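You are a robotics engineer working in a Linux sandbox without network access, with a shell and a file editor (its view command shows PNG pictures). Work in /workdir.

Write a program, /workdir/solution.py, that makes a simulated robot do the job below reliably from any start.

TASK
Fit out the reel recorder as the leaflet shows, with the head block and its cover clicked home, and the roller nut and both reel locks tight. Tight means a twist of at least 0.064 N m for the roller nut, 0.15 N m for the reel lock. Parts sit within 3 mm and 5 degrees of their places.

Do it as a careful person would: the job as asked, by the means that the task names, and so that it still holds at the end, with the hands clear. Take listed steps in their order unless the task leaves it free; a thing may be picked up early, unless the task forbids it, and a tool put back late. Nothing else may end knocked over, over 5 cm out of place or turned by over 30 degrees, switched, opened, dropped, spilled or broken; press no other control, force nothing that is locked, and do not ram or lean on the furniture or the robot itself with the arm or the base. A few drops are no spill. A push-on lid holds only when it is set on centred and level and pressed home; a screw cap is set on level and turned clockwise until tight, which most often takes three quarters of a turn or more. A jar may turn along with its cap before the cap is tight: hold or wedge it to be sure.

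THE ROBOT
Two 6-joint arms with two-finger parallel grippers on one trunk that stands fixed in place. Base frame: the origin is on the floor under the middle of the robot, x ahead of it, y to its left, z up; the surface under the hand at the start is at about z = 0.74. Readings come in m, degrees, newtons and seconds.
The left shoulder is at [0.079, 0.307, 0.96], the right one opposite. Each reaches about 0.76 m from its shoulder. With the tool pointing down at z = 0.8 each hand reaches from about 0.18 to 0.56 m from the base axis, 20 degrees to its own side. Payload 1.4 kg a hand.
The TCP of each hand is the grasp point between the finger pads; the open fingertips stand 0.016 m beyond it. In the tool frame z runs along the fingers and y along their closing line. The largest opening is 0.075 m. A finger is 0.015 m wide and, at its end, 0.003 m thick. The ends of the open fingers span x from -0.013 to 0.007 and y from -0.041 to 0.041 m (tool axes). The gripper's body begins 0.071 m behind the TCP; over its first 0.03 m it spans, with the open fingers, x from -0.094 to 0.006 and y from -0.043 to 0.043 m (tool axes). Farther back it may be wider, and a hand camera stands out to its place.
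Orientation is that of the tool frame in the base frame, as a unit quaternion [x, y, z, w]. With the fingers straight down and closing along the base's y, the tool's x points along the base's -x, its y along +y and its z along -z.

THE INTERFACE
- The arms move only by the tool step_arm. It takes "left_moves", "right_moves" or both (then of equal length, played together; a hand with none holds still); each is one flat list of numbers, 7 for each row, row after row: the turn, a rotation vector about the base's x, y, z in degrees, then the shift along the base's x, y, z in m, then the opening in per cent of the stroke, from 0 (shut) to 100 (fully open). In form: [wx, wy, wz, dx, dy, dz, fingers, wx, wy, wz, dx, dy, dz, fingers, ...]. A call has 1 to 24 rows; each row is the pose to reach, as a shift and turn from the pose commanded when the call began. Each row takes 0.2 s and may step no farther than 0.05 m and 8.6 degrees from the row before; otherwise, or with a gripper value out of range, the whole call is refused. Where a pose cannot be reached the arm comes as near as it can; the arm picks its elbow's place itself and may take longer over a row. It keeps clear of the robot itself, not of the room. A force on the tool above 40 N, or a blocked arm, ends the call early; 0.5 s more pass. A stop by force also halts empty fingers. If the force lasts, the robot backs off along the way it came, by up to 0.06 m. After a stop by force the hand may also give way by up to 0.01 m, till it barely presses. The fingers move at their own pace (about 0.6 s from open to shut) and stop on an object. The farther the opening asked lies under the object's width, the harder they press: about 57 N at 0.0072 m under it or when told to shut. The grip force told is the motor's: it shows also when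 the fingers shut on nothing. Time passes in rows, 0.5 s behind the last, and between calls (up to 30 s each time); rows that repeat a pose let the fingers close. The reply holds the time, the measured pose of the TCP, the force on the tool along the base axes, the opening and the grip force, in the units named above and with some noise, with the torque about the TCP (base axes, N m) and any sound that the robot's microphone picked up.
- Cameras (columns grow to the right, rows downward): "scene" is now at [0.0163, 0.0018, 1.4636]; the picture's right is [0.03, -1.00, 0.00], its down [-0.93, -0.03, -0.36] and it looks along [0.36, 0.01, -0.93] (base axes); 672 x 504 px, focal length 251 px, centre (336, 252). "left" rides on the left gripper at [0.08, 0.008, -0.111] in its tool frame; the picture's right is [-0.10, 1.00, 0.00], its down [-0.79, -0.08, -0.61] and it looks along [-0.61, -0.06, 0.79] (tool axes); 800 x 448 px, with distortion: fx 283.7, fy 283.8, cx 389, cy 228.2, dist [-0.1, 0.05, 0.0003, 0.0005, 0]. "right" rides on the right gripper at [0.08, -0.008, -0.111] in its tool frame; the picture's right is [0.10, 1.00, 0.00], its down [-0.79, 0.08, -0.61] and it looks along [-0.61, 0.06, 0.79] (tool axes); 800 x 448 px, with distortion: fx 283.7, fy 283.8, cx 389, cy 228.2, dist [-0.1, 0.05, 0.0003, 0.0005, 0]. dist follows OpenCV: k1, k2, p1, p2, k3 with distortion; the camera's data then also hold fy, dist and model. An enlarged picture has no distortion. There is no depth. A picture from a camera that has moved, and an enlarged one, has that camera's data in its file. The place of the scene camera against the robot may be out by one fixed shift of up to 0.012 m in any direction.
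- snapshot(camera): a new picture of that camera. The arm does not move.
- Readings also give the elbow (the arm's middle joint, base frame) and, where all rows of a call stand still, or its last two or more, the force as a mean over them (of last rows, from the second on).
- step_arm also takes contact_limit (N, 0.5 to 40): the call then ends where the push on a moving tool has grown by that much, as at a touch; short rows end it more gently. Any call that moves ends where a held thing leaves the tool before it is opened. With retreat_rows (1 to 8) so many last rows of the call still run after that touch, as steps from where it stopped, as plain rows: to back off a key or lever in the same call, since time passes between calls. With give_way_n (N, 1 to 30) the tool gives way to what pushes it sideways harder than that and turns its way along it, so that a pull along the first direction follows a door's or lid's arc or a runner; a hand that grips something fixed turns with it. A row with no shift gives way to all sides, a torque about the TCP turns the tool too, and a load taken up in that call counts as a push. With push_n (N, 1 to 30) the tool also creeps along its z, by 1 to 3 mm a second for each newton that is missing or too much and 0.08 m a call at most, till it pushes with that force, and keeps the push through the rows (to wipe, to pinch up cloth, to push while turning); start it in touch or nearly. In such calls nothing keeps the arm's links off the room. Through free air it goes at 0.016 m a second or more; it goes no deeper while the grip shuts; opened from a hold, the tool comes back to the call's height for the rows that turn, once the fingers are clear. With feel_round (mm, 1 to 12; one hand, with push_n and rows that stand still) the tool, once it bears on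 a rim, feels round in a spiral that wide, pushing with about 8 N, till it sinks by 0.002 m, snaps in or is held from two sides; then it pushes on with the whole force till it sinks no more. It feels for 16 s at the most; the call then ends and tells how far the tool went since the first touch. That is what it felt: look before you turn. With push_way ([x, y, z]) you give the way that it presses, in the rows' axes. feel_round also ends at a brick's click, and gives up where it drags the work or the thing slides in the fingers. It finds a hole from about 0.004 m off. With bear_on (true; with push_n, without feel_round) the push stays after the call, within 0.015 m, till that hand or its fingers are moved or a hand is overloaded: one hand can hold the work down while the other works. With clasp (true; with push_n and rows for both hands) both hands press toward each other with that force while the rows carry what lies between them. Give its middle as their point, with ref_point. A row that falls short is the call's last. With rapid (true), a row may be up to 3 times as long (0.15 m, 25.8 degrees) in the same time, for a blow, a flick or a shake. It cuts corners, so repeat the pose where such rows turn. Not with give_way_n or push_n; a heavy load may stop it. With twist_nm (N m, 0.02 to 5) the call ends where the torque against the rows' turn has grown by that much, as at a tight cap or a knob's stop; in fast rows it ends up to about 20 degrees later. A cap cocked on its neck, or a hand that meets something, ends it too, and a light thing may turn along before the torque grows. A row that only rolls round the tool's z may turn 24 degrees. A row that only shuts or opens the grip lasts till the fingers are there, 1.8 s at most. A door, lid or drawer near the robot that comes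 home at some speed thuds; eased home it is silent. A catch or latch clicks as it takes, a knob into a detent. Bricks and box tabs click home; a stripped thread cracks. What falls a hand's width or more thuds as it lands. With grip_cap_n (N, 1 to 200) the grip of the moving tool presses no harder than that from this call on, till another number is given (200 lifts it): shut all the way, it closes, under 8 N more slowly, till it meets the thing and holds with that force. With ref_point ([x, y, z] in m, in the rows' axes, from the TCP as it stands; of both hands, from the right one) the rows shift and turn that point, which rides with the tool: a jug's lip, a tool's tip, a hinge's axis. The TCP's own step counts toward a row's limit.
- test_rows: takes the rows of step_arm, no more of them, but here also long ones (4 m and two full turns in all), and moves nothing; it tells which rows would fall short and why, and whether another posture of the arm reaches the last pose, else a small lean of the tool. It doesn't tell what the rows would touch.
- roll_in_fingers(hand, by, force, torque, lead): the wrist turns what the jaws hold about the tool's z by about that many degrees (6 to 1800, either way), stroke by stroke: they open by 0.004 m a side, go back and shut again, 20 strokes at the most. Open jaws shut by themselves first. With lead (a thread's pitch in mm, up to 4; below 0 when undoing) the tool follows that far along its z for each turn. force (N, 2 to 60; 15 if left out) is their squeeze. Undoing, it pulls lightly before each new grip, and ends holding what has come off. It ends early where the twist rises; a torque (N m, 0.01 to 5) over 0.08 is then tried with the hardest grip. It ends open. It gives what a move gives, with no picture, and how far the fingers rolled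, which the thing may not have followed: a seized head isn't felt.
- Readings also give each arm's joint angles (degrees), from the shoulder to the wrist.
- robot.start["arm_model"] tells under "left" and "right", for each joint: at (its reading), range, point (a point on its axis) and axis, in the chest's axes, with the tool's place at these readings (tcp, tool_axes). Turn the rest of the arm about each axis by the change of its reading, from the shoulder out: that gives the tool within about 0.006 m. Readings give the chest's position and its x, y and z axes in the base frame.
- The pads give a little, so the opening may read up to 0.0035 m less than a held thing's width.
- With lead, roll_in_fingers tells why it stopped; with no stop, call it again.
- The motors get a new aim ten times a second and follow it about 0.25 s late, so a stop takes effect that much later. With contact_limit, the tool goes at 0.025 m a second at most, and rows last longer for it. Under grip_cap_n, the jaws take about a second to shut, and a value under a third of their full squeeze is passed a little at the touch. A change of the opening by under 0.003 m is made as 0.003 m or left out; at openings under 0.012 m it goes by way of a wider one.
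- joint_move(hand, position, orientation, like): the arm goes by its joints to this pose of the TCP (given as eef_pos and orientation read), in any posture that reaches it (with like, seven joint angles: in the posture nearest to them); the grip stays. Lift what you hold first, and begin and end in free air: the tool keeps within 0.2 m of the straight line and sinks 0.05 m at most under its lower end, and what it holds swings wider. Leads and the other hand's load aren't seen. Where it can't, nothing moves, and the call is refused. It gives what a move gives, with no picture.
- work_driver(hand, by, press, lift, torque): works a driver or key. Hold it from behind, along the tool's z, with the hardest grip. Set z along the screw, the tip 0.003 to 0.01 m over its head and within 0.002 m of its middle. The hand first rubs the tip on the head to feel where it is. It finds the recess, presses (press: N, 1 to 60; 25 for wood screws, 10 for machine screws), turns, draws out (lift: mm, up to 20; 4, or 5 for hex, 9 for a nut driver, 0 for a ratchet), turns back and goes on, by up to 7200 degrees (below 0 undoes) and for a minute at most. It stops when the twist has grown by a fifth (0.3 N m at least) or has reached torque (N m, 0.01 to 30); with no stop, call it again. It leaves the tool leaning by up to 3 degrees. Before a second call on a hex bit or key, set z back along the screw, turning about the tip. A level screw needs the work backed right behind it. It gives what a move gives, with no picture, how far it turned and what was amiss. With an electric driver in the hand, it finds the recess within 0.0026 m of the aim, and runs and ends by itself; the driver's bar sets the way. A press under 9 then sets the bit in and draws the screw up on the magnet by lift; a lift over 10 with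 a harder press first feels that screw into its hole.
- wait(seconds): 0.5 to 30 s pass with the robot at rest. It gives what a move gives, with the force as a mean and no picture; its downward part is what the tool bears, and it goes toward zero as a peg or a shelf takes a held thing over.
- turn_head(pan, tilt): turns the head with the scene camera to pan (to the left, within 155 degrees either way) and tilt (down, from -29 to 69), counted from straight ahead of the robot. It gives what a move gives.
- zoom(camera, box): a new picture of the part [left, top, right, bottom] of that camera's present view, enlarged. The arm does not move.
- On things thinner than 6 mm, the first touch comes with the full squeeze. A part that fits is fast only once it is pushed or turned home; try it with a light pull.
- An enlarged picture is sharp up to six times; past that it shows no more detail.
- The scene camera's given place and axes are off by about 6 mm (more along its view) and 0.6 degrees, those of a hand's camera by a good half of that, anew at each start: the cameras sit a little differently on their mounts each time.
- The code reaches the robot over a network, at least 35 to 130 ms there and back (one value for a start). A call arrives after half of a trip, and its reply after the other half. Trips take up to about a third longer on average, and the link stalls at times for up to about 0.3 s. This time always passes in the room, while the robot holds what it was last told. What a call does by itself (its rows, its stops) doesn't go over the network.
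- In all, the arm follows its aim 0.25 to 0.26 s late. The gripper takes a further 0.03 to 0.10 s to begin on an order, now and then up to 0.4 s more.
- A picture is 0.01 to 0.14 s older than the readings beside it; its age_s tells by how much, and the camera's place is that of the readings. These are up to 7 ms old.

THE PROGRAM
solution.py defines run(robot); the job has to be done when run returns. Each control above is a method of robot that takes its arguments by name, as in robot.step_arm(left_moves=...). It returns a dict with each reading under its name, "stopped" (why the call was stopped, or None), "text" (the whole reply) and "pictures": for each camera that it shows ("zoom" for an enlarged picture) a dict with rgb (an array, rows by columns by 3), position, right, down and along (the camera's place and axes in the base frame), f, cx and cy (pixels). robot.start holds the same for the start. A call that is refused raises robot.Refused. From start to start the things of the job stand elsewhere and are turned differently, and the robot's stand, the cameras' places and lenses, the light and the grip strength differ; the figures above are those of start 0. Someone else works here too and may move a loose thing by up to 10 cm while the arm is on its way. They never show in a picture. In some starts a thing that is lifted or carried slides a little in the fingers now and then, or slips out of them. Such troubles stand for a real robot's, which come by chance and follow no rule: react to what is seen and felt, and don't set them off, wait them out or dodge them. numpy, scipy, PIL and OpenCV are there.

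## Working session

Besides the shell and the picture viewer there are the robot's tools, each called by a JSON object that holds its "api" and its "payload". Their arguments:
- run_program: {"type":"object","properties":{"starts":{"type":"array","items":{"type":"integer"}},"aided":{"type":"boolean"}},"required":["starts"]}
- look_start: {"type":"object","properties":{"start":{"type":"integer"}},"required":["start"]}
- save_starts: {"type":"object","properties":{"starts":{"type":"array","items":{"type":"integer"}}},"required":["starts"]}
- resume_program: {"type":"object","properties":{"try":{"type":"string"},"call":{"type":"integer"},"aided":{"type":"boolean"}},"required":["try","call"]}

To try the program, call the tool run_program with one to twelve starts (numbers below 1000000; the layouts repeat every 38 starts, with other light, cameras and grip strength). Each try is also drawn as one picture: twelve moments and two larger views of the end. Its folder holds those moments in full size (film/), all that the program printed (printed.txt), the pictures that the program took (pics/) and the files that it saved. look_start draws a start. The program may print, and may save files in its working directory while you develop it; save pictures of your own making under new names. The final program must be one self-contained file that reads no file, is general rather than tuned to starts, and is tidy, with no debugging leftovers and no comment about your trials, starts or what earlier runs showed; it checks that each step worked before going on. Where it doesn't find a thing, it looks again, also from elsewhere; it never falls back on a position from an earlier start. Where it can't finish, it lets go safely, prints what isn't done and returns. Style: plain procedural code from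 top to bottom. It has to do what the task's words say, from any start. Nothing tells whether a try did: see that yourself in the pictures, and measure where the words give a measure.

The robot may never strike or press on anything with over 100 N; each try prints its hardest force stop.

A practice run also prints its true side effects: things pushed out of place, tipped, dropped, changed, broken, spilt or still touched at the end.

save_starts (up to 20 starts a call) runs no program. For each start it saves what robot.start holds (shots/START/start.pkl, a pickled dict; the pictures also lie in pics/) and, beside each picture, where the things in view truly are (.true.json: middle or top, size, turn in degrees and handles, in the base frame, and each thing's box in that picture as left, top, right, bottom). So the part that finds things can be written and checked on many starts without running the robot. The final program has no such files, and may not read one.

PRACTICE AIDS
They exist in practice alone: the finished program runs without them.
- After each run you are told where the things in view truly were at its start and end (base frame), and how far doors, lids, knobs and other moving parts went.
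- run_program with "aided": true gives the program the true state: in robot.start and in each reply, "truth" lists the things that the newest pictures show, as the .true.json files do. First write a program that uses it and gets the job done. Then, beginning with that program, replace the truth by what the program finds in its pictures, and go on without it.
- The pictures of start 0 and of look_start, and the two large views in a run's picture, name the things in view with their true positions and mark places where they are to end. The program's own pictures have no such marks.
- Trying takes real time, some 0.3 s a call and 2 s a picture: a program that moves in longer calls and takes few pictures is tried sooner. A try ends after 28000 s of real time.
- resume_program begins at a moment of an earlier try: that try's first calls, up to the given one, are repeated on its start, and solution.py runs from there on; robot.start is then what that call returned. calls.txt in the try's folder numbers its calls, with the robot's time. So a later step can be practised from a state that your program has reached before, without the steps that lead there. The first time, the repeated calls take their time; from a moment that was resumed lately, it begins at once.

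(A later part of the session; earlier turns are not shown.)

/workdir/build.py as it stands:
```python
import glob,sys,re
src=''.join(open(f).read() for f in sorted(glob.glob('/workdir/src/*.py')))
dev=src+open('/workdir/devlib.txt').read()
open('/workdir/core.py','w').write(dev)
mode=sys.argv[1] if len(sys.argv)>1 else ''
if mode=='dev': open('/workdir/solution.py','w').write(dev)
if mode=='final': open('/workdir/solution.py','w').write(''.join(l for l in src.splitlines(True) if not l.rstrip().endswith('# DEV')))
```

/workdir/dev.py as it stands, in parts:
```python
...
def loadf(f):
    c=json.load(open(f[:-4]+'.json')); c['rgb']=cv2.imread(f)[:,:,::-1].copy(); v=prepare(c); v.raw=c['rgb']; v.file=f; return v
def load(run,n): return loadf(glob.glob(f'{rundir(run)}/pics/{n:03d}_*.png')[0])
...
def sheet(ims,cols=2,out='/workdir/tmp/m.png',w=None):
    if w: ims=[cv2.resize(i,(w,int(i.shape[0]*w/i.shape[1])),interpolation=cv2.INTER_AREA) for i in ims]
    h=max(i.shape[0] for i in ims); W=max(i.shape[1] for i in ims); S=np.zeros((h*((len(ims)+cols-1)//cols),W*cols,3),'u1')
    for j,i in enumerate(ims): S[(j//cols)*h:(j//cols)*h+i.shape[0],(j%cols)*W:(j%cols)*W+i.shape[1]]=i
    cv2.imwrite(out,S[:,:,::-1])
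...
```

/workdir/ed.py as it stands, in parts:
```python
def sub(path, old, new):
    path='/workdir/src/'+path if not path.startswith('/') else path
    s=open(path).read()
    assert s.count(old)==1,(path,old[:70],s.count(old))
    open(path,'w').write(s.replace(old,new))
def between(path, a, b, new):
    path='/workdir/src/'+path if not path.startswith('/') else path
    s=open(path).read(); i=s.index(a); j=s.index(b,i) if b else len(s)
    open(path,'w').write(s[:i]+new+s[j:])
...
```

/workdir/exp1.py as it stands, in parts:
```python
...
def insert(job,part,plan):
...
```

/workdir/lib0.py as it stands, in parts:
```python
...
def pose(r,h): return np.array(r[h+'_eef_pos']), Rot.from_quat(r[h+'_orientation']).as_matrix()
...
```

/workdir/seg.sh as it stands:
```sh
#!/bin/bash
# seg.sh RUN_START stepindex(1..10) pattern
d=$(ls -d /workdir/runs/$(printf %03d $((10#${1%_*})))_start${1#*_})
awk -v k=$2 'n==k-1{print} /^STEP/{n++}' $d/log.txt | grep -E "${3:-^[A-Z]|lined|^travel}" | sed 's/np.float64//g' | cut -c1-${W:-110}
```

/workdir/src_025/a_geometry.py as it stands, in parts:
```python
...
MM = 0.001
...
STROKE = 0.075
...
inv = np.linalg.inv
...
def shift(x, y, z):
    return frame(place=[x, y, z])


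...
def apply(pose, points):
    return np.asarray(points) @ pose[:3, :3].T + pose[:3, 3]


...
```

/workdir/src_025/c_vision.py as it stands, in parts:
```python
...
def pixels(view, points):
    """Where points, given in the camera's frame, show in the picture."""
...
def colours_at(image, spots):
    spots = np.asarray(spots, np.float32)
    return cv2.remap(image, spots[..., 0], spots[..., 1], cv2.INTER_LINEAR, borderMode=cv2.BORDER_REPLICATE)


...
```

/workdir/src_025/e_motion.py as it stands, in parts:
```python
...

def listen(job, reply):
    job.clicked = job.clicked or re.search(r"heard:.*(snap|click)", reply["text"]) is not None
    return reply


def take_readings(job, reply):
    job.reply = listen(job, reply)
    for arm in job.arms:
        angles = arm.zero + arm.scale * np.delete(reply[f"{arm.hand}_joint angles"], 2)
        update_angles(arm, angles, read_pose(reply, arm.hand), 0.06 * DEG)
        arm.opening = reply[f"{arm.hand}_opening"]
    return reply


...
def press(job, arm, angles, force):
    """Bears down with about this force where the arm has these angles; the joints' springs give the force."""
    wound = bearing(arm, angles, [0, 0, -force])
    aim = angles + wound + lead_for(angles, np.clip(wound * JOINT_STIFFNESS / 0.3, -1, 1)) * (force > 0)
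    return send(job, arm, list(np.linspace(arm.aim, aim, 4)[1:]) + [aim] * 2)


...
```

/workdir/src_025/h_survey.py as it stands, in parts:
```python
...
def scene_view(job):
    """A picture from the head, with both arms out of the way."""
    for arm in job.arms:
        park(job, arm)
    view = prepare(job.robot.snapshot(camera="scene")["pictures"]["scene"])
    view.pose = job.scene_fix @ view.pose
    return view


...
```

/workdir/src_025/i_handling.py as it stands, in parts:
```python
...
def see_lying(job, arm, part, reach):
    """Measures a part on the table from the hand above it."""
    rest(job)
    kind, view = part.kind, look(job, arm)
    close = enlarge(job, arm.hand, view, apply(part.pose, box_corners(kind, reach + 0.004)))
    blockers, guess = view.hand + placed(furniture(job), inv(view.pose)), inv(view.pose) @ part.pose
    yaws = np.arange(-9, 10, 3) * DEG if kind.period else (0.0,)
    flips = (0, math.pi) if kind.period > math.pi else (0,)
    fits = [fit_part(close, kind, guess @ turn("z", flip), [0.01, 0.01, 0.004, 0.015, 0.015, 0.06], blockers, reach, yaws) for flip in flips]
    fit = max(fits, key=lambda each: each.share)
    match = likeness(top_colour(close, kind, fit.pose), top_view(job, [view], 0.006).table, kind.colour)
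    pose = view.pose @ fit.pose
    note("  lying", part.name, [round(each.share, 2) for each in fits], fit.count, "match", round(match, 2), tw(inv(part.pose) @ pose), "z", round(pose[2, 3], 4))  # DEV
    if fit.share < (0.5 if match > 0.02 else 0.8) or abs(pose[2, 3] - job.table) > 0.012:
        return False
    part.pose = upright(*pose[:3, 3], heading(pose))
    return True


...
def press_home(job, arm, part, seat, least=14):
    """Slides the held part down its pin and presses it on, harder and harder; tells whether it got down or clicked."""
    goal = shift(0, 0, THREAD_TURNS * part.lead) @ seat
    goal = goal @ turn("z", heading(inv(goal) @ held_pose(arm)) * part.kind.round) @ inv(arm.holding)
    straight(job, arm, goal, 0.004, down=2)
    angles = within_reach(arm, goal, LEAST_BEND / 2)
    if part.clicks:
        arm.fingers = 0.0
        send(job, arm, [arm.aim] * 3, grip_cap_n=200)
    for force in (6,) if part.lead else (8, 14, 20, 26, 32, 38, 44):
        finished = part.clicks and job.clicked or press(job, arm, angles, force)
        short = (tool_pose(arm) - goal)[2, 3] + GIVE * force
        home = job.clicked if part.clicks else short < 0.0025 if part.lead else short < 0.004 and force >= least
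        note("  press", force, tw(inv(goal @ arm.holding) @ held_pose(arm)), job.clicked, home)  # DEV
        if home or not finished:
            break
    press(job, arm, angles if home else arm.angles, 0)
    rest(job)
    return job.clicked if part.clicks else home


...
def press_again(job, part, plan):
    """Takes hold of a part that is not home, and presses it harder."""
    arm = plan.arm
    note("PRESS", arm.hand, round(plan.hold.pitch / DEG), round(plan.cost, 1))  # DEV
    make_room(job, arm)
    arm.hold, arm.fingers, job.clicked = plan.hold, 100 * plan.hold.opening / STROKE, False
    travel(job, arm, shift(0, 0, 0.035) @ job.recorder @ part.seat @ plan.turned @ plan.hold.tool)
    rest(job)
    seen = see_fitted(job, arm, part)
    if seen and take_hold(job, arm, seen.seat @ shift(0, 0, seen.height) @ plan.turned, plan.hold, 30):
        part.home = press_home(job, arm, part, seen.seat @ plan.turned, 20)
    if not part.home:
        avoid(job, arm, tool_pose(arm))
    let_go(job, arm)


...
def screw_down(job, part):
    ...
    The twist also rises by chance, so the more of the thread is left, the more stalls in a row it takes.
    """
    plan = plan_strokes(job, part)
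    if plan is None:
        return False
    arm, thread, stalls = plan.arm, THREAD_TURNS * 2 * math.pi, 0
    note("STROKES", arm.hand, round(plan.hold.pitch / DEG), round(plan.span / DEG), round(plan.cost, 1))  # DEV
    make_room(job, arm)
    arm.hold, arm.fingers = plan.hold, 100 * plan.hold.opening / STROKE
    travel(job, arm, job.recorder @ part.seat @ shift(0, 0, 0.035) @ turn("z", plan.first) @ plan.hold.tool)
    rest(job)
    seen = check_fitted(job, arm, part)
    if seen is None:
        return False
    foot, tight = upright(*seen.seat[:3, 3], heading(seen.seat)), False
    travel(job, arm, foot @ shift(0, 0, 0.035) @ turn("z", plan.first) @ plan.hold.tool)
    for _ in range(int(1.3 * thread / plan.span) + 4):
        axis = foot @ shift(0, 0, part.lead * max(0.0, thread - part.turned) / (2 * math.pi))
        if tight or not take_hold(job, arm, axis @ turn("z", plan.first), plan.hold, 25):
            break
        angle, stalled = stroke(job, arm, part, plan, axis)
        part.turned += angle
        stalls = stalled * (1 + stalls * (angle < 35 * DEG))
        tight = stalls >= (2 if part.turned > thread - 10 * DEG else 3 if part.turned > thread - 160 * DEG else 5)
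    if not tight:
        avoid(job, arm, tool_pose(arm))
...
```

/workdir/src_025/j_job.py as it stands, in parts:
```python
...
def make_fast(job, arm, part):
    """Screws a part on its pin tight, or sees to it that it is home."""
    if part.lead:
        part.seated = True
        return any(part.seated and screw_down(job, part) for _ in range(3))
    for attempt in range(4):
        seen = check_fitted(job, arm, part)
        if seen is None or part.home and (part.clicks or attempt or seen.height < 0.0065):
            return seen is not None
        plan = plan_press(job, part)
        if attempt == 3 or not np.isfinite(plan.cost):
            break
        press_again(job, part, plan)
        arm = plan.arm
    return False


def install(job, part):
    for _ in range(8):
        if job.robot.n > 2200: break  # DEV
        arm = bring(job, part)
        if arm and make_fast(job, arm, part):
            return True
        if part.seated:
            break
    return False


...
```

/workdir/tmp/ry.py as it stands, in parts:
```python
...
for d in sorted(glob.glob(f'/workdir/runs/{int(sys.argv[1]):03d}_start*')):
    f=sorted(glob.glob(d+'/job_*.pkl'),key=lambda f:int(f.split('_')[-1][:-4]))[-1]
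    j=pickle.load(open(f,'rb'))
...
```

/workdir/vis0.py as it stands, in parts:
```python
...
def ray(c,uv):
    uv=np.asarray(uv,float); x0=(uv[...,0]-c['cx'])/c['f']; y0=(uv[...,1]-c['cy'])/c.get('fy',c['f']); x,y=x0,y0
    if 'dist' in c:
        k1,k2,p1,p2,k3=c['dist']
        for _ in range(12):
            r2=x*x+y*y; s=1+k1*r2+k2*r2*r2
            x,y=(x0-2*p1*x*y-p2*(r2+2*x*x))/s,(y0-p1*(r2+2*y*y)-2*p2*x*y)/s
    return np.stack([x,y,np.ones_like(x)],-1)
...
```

```bash
cd /workdir; ls runs/025_start57; ls runs/025_start57/pics | head -30 | tr '\n' ' '; ls shots/3; cat shots/3/pics/*scene.true.json 2>/dev/null | head -c 1500
```

```text
calls.txt
film
film.png
job_131.pkl
job_184.pkl
job_244.pkl
job_299.pkl
job_367.pkl
job_521.pkl
job_587.pkl
job_655.pkl
job_808.pkl
job_967.pkl
log.txt
pics
printed.txt
solution.py
000_left.json 000_left.png 000_right.json 000_right.png 000_scene.json 000_scene.png 005_scene.json 005_scene.png 009_left.json 009_left.png 013_left.json 013_left.png 017_left.json 017_left.png 020_left.json 020_left.png 027_right.json 027_right.png 031_right.json 031_right.png 035_right.json 035_right.png 038_right.json 038_right.png 042_scene.json 042_scene.png 043_zoom.json 043_zoom.png 044_zoom.json 044_zoom.png pics
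start.pkl
{"time_s": 0.0, "things": [{"name": "reel recorder", "centre": [0.383, -0.022, 0.79], "size": [0.306, 0.224, 0.101], "yaw": -176.0, "tilt": 0, "foot_top_z": [0.74, 0.841], "box": [282, 229, 389, 358]}, {"name": "guide roller", "centre": [0.633, 0.395, 0.748], "size": [0.023, 0.022, 0.016], "yaw": 122.0, "tilt": 0, "foot_top_z": [0.74, 0.756], "box": [184, 227, 194, 236]}, {"name": "guide roller", "centre": [0.412, -0.391, 0.748], "size": [0.023, 0.022, 0.016], "yaw": -28.0, "tilt": 0, "foot_top_z": [0.74, 0.756], "box": [455, 266, 466, 276]}, {"name": "rubber pinch roller", "centre": [0.473, 0.449, 0.746], "size": [0.029, 0.028, 0.012], "yaw": 102.0, "tilt": 0, "foot_top_z": [0.74, 0.752], "box": [153, 274, 166, 285]}, {"name": "red tape reel", "centre": [0.329, -0.258, 0.746], "size": [0.127, 0.127, 0.012], "yaw": -98.0, "tilt": 0, "foot_top_z": [0.74, 0.752], "box": [397, 281, 447, 328]}, {"name": "empty blue reel", "centre": [0.28, 0.259, 0.746], "size": [0.127, 0.127, 0.012], "yaw": 11.0, "tilt": 0, "foot_top_z": [0.74, 0.752], "box": [193, 316, 248, 369]}, {"name": "head block", "centre": [0.433, 0.372, 0.749], "size": [0.06, 0.026, 0.019], "yaw": 158.0, "tilt": 0, "foot_top_z": [0.74, 0.759], "box": [174, 278, 196, 301]}, {"name": "head cover", "centre": [0.468, -0.536, 0.756], "size": [0.079, 0.041, 0.032], "yaw": 60.0, "tilt": 0, "foot_top_z": [0.74, 0.772], "box": [494, 236, 521, 261]}, {"name": "roller nut", "centre": [0.593, -0.452, 0.747], "size": [0.021, 0.02, 0.
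```

```bash
cd /workdir; cat dev.py | head -60; ls -d runs/02* | tr '\n' ' '
```

```text
import sys,glob,json,pickle,time
sys.path.insert(0,'/workdir')
from core import *
np.set_printoptions(precision=2,suppress=True,linewidth=200)
def rundir(run):
    a=str(run).split('_'); return sorted(glob.glob(f'/workdir/runs/{int(a[0]):03d}_start'+(a[1] if len(a)>1 else '*')))[0]
def loadf(f):
    c=json.load(open(f[:-4]+'.json')); c['rgb']=cv2.imread(f)[:,:,::-1].copy(); v=prepare(c); v.raw=c['rgb']; v.file=f; return v
def load(run,n): return loadf(glob.glob(f'{rundir(run)}/pics/{n:03d}_*.png')[0])
def draw(view,shape,pose,blockers=(),im=None,col=(255,0,0),sp=3):
    im=np.clip(view.rgb,0,255).astype('u1') if im is None else im
    e=outline(view,shape,pose,blockers,sp)
    for u,n in zip(e.spots,e.normals): cv2.circle(im,(int(u[0]*16),int(u[1]*16)),10,col,-1,cv2.LINE_AA,4)
    return im
def sheet(ims,cols=2,out='/workdir/tmp/m.png',w=None):
    if w: ims=[cv2.resize(i,(w,int(i.shape[0]*w/i.shape[1])),interpolation=cv2.INTER_AREA) for i in ims]
    h=max(i.shape[0] for i in ims); W=max(i.shape[1] for i in ims); S=np.zeros((h*((len(ims)+cols-1)//cols),W*cols,3),'u1')
    for j,i in enumerate(ims): S[(j//cols)*h:(j//cols)*h+i.shape[0],(j%cols)*W:(j%cols)*W+i.shape[1]]=i
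    cv2.imwrite(out,S[:,:,::-1])
def tw(M):
    t=to_twist(M); return np.r_[t[:3]*1000,t[3:]/DEG]
def readpose(r,h): return frame(Rotation.from_quat(r[h+'_orientation']).as_matrix(),r[h+'_eef_pos'])
def picmap(run):
    d=rundir(run); files=[f for f in sorted(glob.glob(d+'/pics/*.png'),key=lambda f:int(f.split('/')[-1].split('_')[0])) if '/000_' not in f]
    calls=[int(l.split()[0]) for l in open(d+'/calls.txt') if l.split()[-1] in('snapshot','zoom')]
    return dict(zip(calls[::-1],files[::-1]))
def loadc(run,c): return loadf(picmap(run)[c])
runs/020_start38 runs/020_start39 runs/020_start41 runs/020_start42 runs/020_start43 runs/020_start47 runs/020_start49 runs/020_start50 runs/020_start51 runs/020_start54 runs/020_start55 runs/020_start56 runs/021_start47 runs/022_start47 runs/023_start47 runs/024_start40 runs/024_start41 runs/024_start43 runs/024_start44 runs/024_start45 runs/024_start46 runs/024_start47 runs/024_start48 runs/024_start52 runs/024_start53 runs/024_start56 runs/024_start57 runs/025_start39 runs/025_start40 runs/025_start42 runs/025_start43 runs/025_start44 runs/025_start46 runs/025_start48 runs/025_start49 runs/025_start52 runs/025_start53 runs/025_start56 runs/025_start57 
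```

```bash
cd /workdir; cat > tmp/lf.py <<'E'
import sys; sys.path.insert(0,'/workdir')
from dev import *
seen={}
for d in sorted(glob.glob('/workdir/runs/02[045]_start*')): seen[int(d.split('start')[1])%38]=d
ims=[]
for k,d in sorted(seen.items()):
    f=sorted(glob.glob(d+'/job_*.pkl'),key=lambda f:int(f.split('_')[-1][:-4]))
    if not f: continue
    j=pickle.load(open(f[0],'rb'))
    files=[f for f in sorted(glob.glob(d+'/pics/*.png')) if '/000_' not in f]
    i=[n for n,f in enumerate(files) if f.endswith('scene.png')][1]
    views=[loadf(f) for f in files[i:i+13]]
    u,v=np.meshgrid(np.linspace(-212,212,380),np.linspace(1,0,270))
    P=apply(j['leaflet'],np.stack([u,139*v,2+272*v],-1)*MM)
    seenp=apply(inv(j['scene_fix']@views[0].pose),P).astype('f4')
    im=np.zeros(P.shape,'f4')
    for w in views:
        s=pixels(w,seenp); ins=(s>1).all(-1)&(s<w.size-2).all(-1)
        im[ins]=colours_at(w.raw.astype('f4'),s)[ins]
    im=np.clip(im,0,255).astype('u1'); cv2.putText(im,str(k),(3,20),0,0.7,(255,0,255),2); ims.append(im)
sheet(ims,5)
E
python3 tmp/lf.py
```

```text
(no output)
```

View /workdir/tmp/m.png

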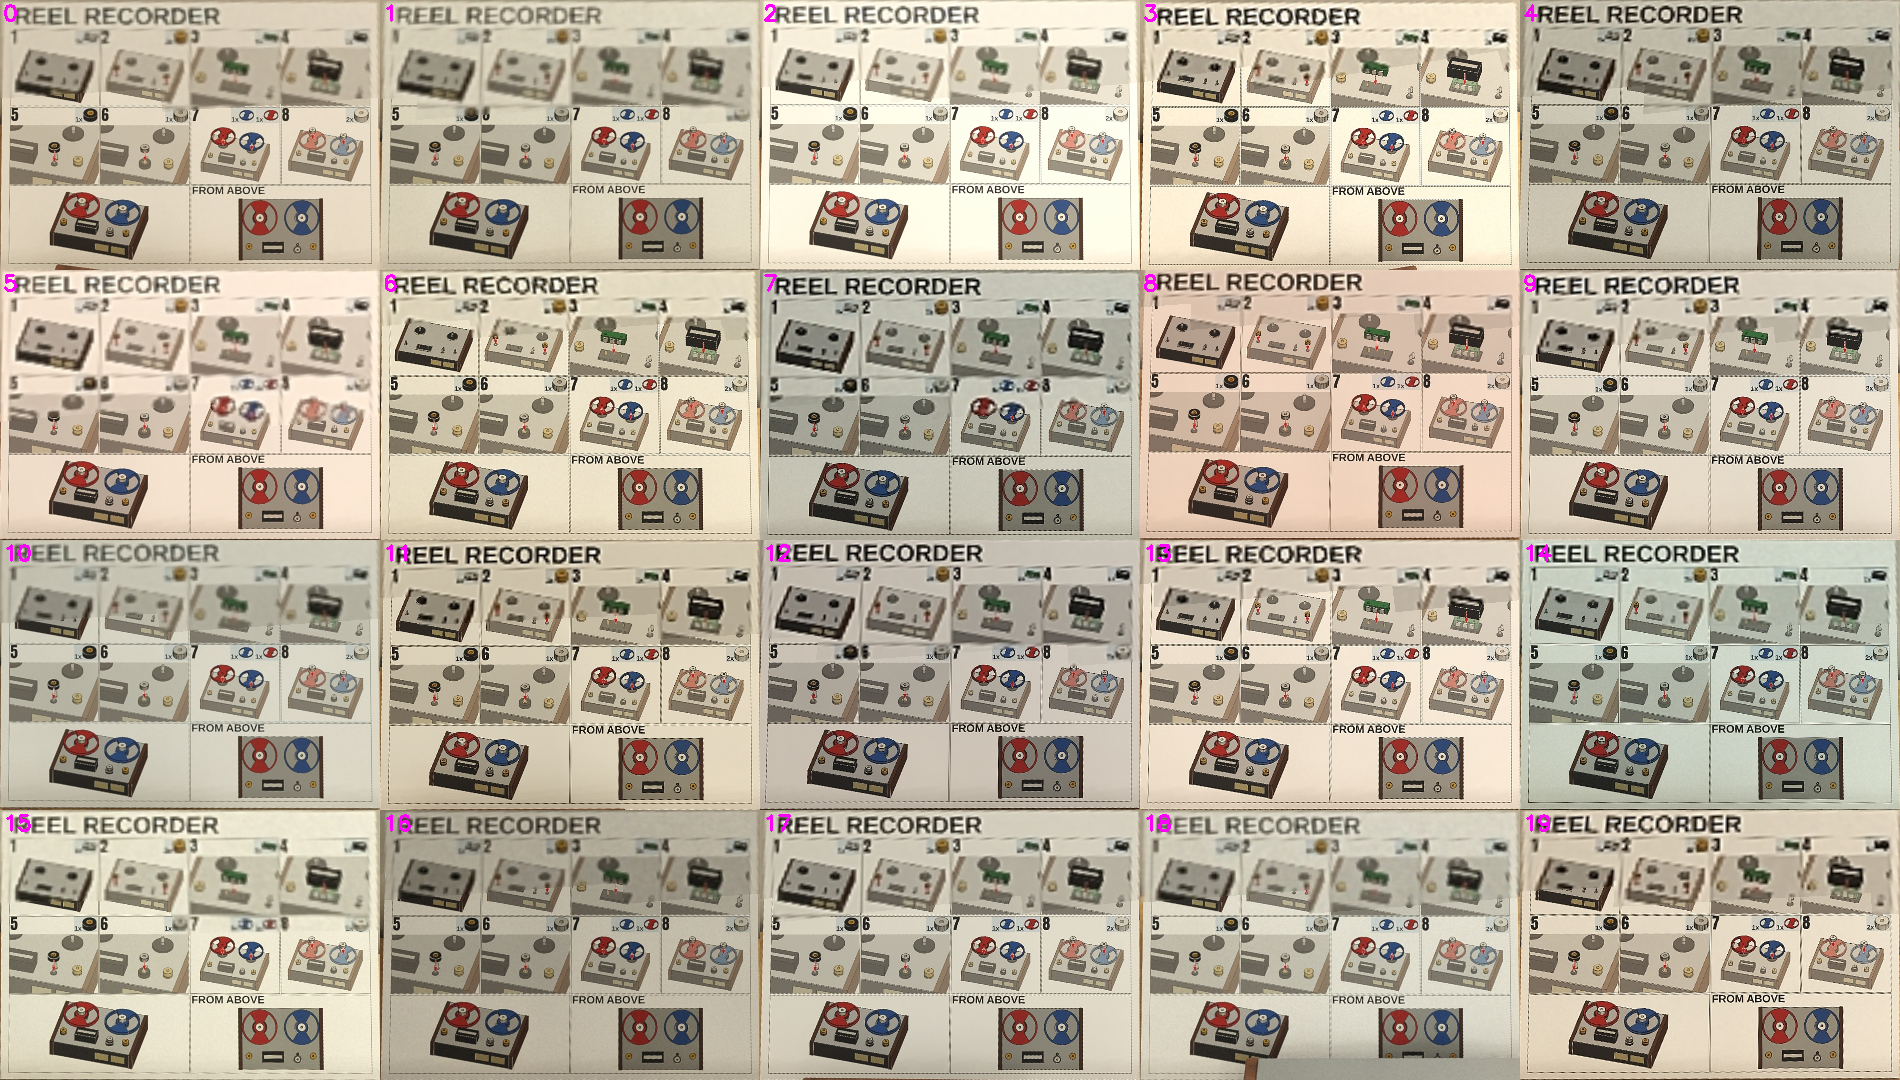

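```bash
cd /workdir; cat ed.py; python3 - <<'E'
from ed import *
sub(I,"abs(pose[2, 3] - job.table) > 0.012:","abs(pose[2, 3] - job.table) > 0.018:")
sub(I,"for _ in range(int(1.3 * thread / plan.span) + 4):","for _ in range(int(1.3 * thread / plan.span) + 8):")
sub(I,"axis = foot @ shift(0, 0, part.lead * max(0.0, thread - part.turned) / (2 * math.pi))","axis = foot @ shift(0, 0, 0.0015 + part.lead * max(0.0, thread - part.turned) / (2 * math.pi))")
sub(J,"    for _ in range(8):\n        if job.robot.n > 2200","    for _ in range(12):\n        if job.robot.n > 2200")
E
W=150 ./seg.sh 25_49 6 'STROKES|gripped|stroke|FITTED|^STEP' | tail -22;  W=150 ./seg.sh 25_53 6 'STROKES|gripped|stroke|FITTED|^STEP' | tail -22
```

```text
def sub(path, old, new):
    path='/workdir/src/'+path if not path.startswith('/') else path
    s=open(path).read()
    assert s.count(old)==1,(path,old[:70],s.count(old))
    open(path,'w').write(s.replace(old,new))
def between(path, a, b, new):
    path='/workdir/src/'+path if not path.startswith('/') else path
    s=open(path).read(); i=s.index(a); j=s.index(b,i) if b else len(s)
    open(path,'w').write(s[:i]+new+s[j:])
A,B,C,D,E,F,G,H,I,J='a_geometry.py b_shapes.py c_vision.py d_arm.py e_motion.py f_looking.py g_planning.py h_survey.py i_handling.py j_job.py'.split()
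[428 t660 l gripped0] p [460.53 103.66 847.15] lag [ 0.03 -0.07 -0.02  0.11  0.09 -0.11] F [-0.4, -0.1, 0.1] op 19.6  
  stroke False turned 200 total 1398 [-0.21, -0.08, 0.07] None
[436 t685 l gripped0] p [460.1  103.39 849.04] lag [ 0.03  0.04  0.02 -0.09 -0.01  0.01] F [-2.6, 1.1, -0.4] op 20.0  
  stroke False turned 198 total 1596 [-0.16, 0.07, 0.06] None
[445 t709 l gripped0] p [460.06 104.15 845.75] lag [-0.03 -0.07 -0.04  0.25  0.03  0.08] F [0.5, 0.1, -0.4] op 19.6  
  stroke False turned 200 total 1796 [-0.23, -0.14, 0.08] None
[452 t732 l gripped0] p [460.08 103.55 845.04] lag [ 0.07 -0.09 -0.04  0.14  0.1  -0.08] F [-0.3, 0.1, -0.8] op 20.0  
  stroke True turned 87 total 1883 [-0.14, 0.01, -0.13] stopped in row 15 (left hand): the torque grew by the amount asked; the commanded pose is now 
[458 t748 l gripped0] p [459.83 102.64 847.42] lag [-0.01 -0.02  0.02  0.13 -0.08 -0.  ] F [2.6, -1.1, -0.6] op 19.6  
  stroke False turned 199 total 2082 [-0.06, 0.19, 0.08] None
[465 t769 l gripped0] p [459.72 102.95 845.62] lag [-0.05 -0.03 -0.    0.12 -0.1   0.04] F [1.2, 0.3, 0.1] op 20.0  
  stroke True turned 99 total 2181 [-0.04, 0.0, -0.21] stopped in row 16 (left hand): the torque grew by the amount asked; the commanded pose is now t
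[473 t787 l gripped0] p [460.19 103.61 844.16] lag [ 0.01 -0.1  -0.03  0.29 -0.11 -0.  ] F [2.0, -1.6, -0.9] op 26.4  
FITTED roller nut 0.72 257 [-0.27  0.18  0.7  -0.88 -0.26 -0.  ] True
STROKES left 0 190 12.6
FITTED roller nut 0.75 297 [ 0.04  0.34  1.34 -2.15 -0.37  0.  ] True
[485 t802 l gripped0] p [460.12 104.57 847.41] lag [ 0.09  0.07 -0.03 -0.16  0.02  0.02] F [1.6, -1.7, -0.3] op 20.0  
  stroke True turned 4 total 2185 [-0.09, -0.07, -0.17] stopped in row 3 (left hand): the torque grew by the amount asked; the commanded pose is now t
[491 t811 l gripped0] p [459.58 104.56 844.63] lag [ 0.02 -0.04 -0.09 -0.03 -0.08  0.01] F [-3.7, 1.9, -0.1] op 20.0  
  stroke True turned 3 total 2188 [-0.05, 0.08, -0.18] stopped in row 3 (left hand): the torque grew by the amount asked; the commanded pose is now th
FITTED roller nut 0.77 299 [ 0.    0.37  1.42 -2.07 -0.19 -0.  ] True
STEP roller nut True call 500 t 820.0 cpu 56
[531 t768 l gripped0] p [460.94  82.31 849.18] lag [-0.04  0.05  0.09 -0.22 -0.11  0.  ] F [1.6, -0.6, 0.9] op 19.5  
  stroke False turned 201 total 1202 [-0.15, -0.04, 0.09] None
[539 t791 l gripped0] p [460.84  81.06 846.18] lag [ 0.02 -0.14 -0.02  0.17  0.1   0.01] F [2.9, -2.2, -0.4] op 20.0  
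  stroke False turned 201 total 1403 [-0.06, -0.04, 0.07] None
[548 t816 l gripped0] p [460.88  81.75 848.43] lag [-0.05  0.06  0.06 -0.22 -0.19 -0.  ] F [1.6, -1.8, 0.4] op 19.5  
  stroke False turned 196 total 1599 [-0.08, -0.02, 0.04] None
[557 t840 l gripped0] p [460.17  81.45 844.19] lag [-0.   -0.06 -0.16  0.1  -0.1  -0.  ] F [-2.5, 1.3, 0.5] op 20.0  
  stroke False turned 200 total 1800 [0.05, 0.04, 0.12] None
[565 t864 l gripped0] p [460.58  80.66 844.4 ] lag [ 0.07 -0.05  0.06  0.07  0.08 -0.01] F [4.4, -1.7, 1.1] op 19.5  
  stroke False turned 200 total 2000 [0.01, -0.02, 0.11] None
[573 t887 l gripped0] p [460.07  80.91 845.31] lag [ 0.02 -0.07 -0.18 -0.01 -0.04 -0.08] F [-2.6, 2.0, 0.5] op 20.0  
  stroke True turned 198 total 2197 [0.14, 0.15, -0.06] stopped in row 16 (left hand): the torque grew by the amount asked; the commanded pose is now 
[582 t910 l gripped0] p [459.25  79.47 842.26] lag [ 0.19 -0.11 -0.07  0.12 -0.05  0.12] F [-1.9, 1.1, 0.1] op 26.9  
FITTED roller nut 0.86 253 [-0.22  0.22  0.77 -1.37 -0.39 -0.  ] True
STROKES left 0 200 12.8
FITTED roller nut 0.81 284 [-0.18  0.3   1.48 -2.39 -0.62  0.  ] True
[595 t926 l gripped0] p [461.46  83.14 846.32] lag [ 0.05  0.08  0.1  -0.11 -0.01  0.02] F [1.0, 0.2, 0.5] op 20.0  
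  stroke True turned 25 total 2223 [0.09, 0.14, -0.14] stopped in row 7 (left hand): the torque grew by the amount asked; the commanded pose is now th
[602 t938 l gripped0] p [461.87  83.84 844.01] lag [-0.   -0.06  0.09  0.25 -0.04 -0.  ] F [4.7, -2.4, 1.6] op 20.0  
  stroke True turned 24 total 2246 [0.03, 0.12, -0.22] stopped in row 7 (left hand): the torque grew by the amount asked; the commanded pose is now th
FITTED roller nut 0.8 286 [-0.06  0.4   0.98 -2.18 -0.59  0.  ] True
STEP roller nut True call 611 t 948.5 cpu 63
```

```bash
cd /workdir; cat runs/02[045]_*/log.txt | grep -o -E "heard: [a-z ,]*" | sed 's/ stopped.*//' | sort | uniq -c; python3 build.py dev; python3 -c "import solution"
```

```text
      1 heard: pop
     68 heard: snap
      2 heard: thud
```

```bash
cd /workdir; f=$(grep -l "heard: pop" runs/02[045]_*/log.txt); echo $f; grep -B14 -A6 "heard: pop" $f | cut -c1-200
```

```text
runs/024_start48/log.txt
  held 0.94 436 [-0.33 -1.29  0.99 -0.05 -0.44 -0.68]
CONTACT head block [ 0.69  2.18 -9.84 -0.85 -0.97  0.29]
[334 t447 l send5] p [438.69 164.39 837.33] lag [ 0.47 -0.9   1.24 -0.74  0.3   0.58] F [7.6, -3.2, 1.0] op 59.8  
[335 t448 l send3] p [438.69 164.38 837.36] lag [ 0.45 -0.51  0.61 -0.06  0.26  0.57] F [7.1, -3.9, 2.6] op 59.6 {'grip_cap_n': 200} 
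[336 t450 l send5] p [437.9  164.88 836.37] lag [ 0.17  3.58  1.55  0.43 -0.84  0.09] F [2.0, -1.7, 10.8] op 59.6  
  press 8 [-0.02  1.52  0.23  0.16  0.33 -0.18] False False
[337 t452 l send5] p [437.62 165.08 835.73] lag [ 0.23  5.14  2.53  0.39 -1.23  0.18] F [-0.5, -1.3, 17.7] op 59.6  
  press 14 [ 0.31  1.27 -0.42 -0.03  0.26 -0.21] False False
[338 t453 l send5] p [436.72 165.74 834.73] lag [ 0.25  6.68  3.45  0.26 -1.66  0.24] F [-0.8, -0.2, 23.0] op 59.6  
  press 20 [ 1.34  0.61 -1.45 -0.24  0.04 -0.23] False False
[339 t455 l send5] p [433.98 166.63 830.19] lag [ 0.28  7.72  4.29  0.08 -2.11  0.31] F [-4.3, 0.5, 26.6] op 59.6  
  press 26 [ 4.44 -0.17 -6.02 -0.53 -0.81 -0.27] False False
[340 t457 l send5] p [433.88 167.2  829.68] lag [ 0.35  9.36  5.18  0.17 -2.21  0.5 ] F [-2.5, -1.6, 32.3] op 59.6  heard: snap
  press 32 [ 4.55 -0.84 -6.58 -0.85 -0.77 -0.21] True True
[341 t458 l send5] p [438.6  164.25 836.59] lag [ 0.3   0.24 -0.28  0.56  0.1   0.09] F [-0.9, -0.8, 0.6] op 59.6  heard: pop
[343 t461 l send3] p [434.88 164.57 837.27] lag [ 0.07  0.07  0.05 -0.93 -0.11  0.11] F [-1.8, 0.1, 0.6] op 74.4  heard: snap
[344 t462 l send6] p [434.62 163.68 872.02] lag [ 0.09 -1.45 -0.88  0.6  -0.1  -0.03] F [-2.0, 0.3, -3.5] op 74.4  
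  pic 130 (call 346) snapshot {'camera': 'left'}
  deck 0.77 476 [ 1.42  2.2  -0.12 -0.01  0.19  0.01] [0.12 0.12 0.13 0.09 0.08 0.07]
  pic 131 (call 347) zoom {'camera': 'left', 'box': [279, 100, 502, 225]}
FITTED head block 0.9 514 [ 0.09 -0.62  0.47 -1.06 -0.32 -0.79] True
```

```bash
cd /workdir; python3 - <<'E'
from ed import *
between(E,"def listen(job, reply):","def take_readings",'''def listen(job, reply):
    """Keeps track of the catch last heard: it snaps as it takes, and pops if it is pulled out."""
    sounds = re.findall("snap|click|pop", " ".join(re.findall("heard:.*", reply["text"])))
    if sounds:
        job.clicked = sounds[-1] != "pop"
    return reply


''')
sub(I,"press(job, arm, angles if home else arm.angles, 0)","press(job, arm, (angles + arm.angles) / 2 if home else arm.angles, 0)")
sub(I,"    arm.hold, arm.fingers, job.clicked = plan.hold, 100 * plan.hold.opening / STROKE, False\n","    arm.hold, arm.fingers = plan.hold, 100 * plan.hold.opening / STROKE\n")
sub(J,"""        if seen is None or part.home and (part.clicks or attempt or seen.height < 0.0065):
""","""        if seen is None or (job.clicked if part.clicks else part.home and (attempt or seen.height < 0.0065)):
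""")
E
python3 build.py dev; python3 -c "import solution"; cat st.py
```

```text
import sys,glob,re
for d in sorted(glob.glob(f'/workdir/runs/{int(sys.argv[1]):03d}_start*'),key=lambda d:int(d.split('start')[-1])):
    out=[]; cur=dict(P=0,C=0,F=0,S=0); last=0
    for l in open(d+'/log.txt'):
        if l.startswith('PLAN'): cur['P']+=1
        elif l.startswith('CONTACT'): cur['C']+=1
        elif l.startswith('FITTED'): cur['F']+=1
        elif l.startswith('  stroke'): cur['S']+=1
        elif l.startswith('STEP'):
            m=re.match(r'STEP (.*) (True|False) call (\d+)',l); n=int(m[3]); nm=m[1].split(); nm=(nm[1] if nm[0] in('head','reel','roller') else nm[0])[:3]
            out.append(f"{nm}{'' if m[2]=='True' else '!!'}:{n-last}" + (f" P{cur['P']}" if cur['P']>1 else '')+f" c{cur['C']}"+(f" F{cur['F']}" if cur['F']>1+(cur['S']>0) else '')+(f" s{cur['S']}" if cur['S']>15 else '')); last=n; cur=dict(P=0,C=0,F=0,S=0)
    t=open(d+'/log.txt').read()
    print(d.split('start')[-1],'|'.join(out),*[f'[{k} x{t.count(k)}]' for k in('left the tool','passed its limit','was blocked','out of reach','thud','crack') if k in t])
```

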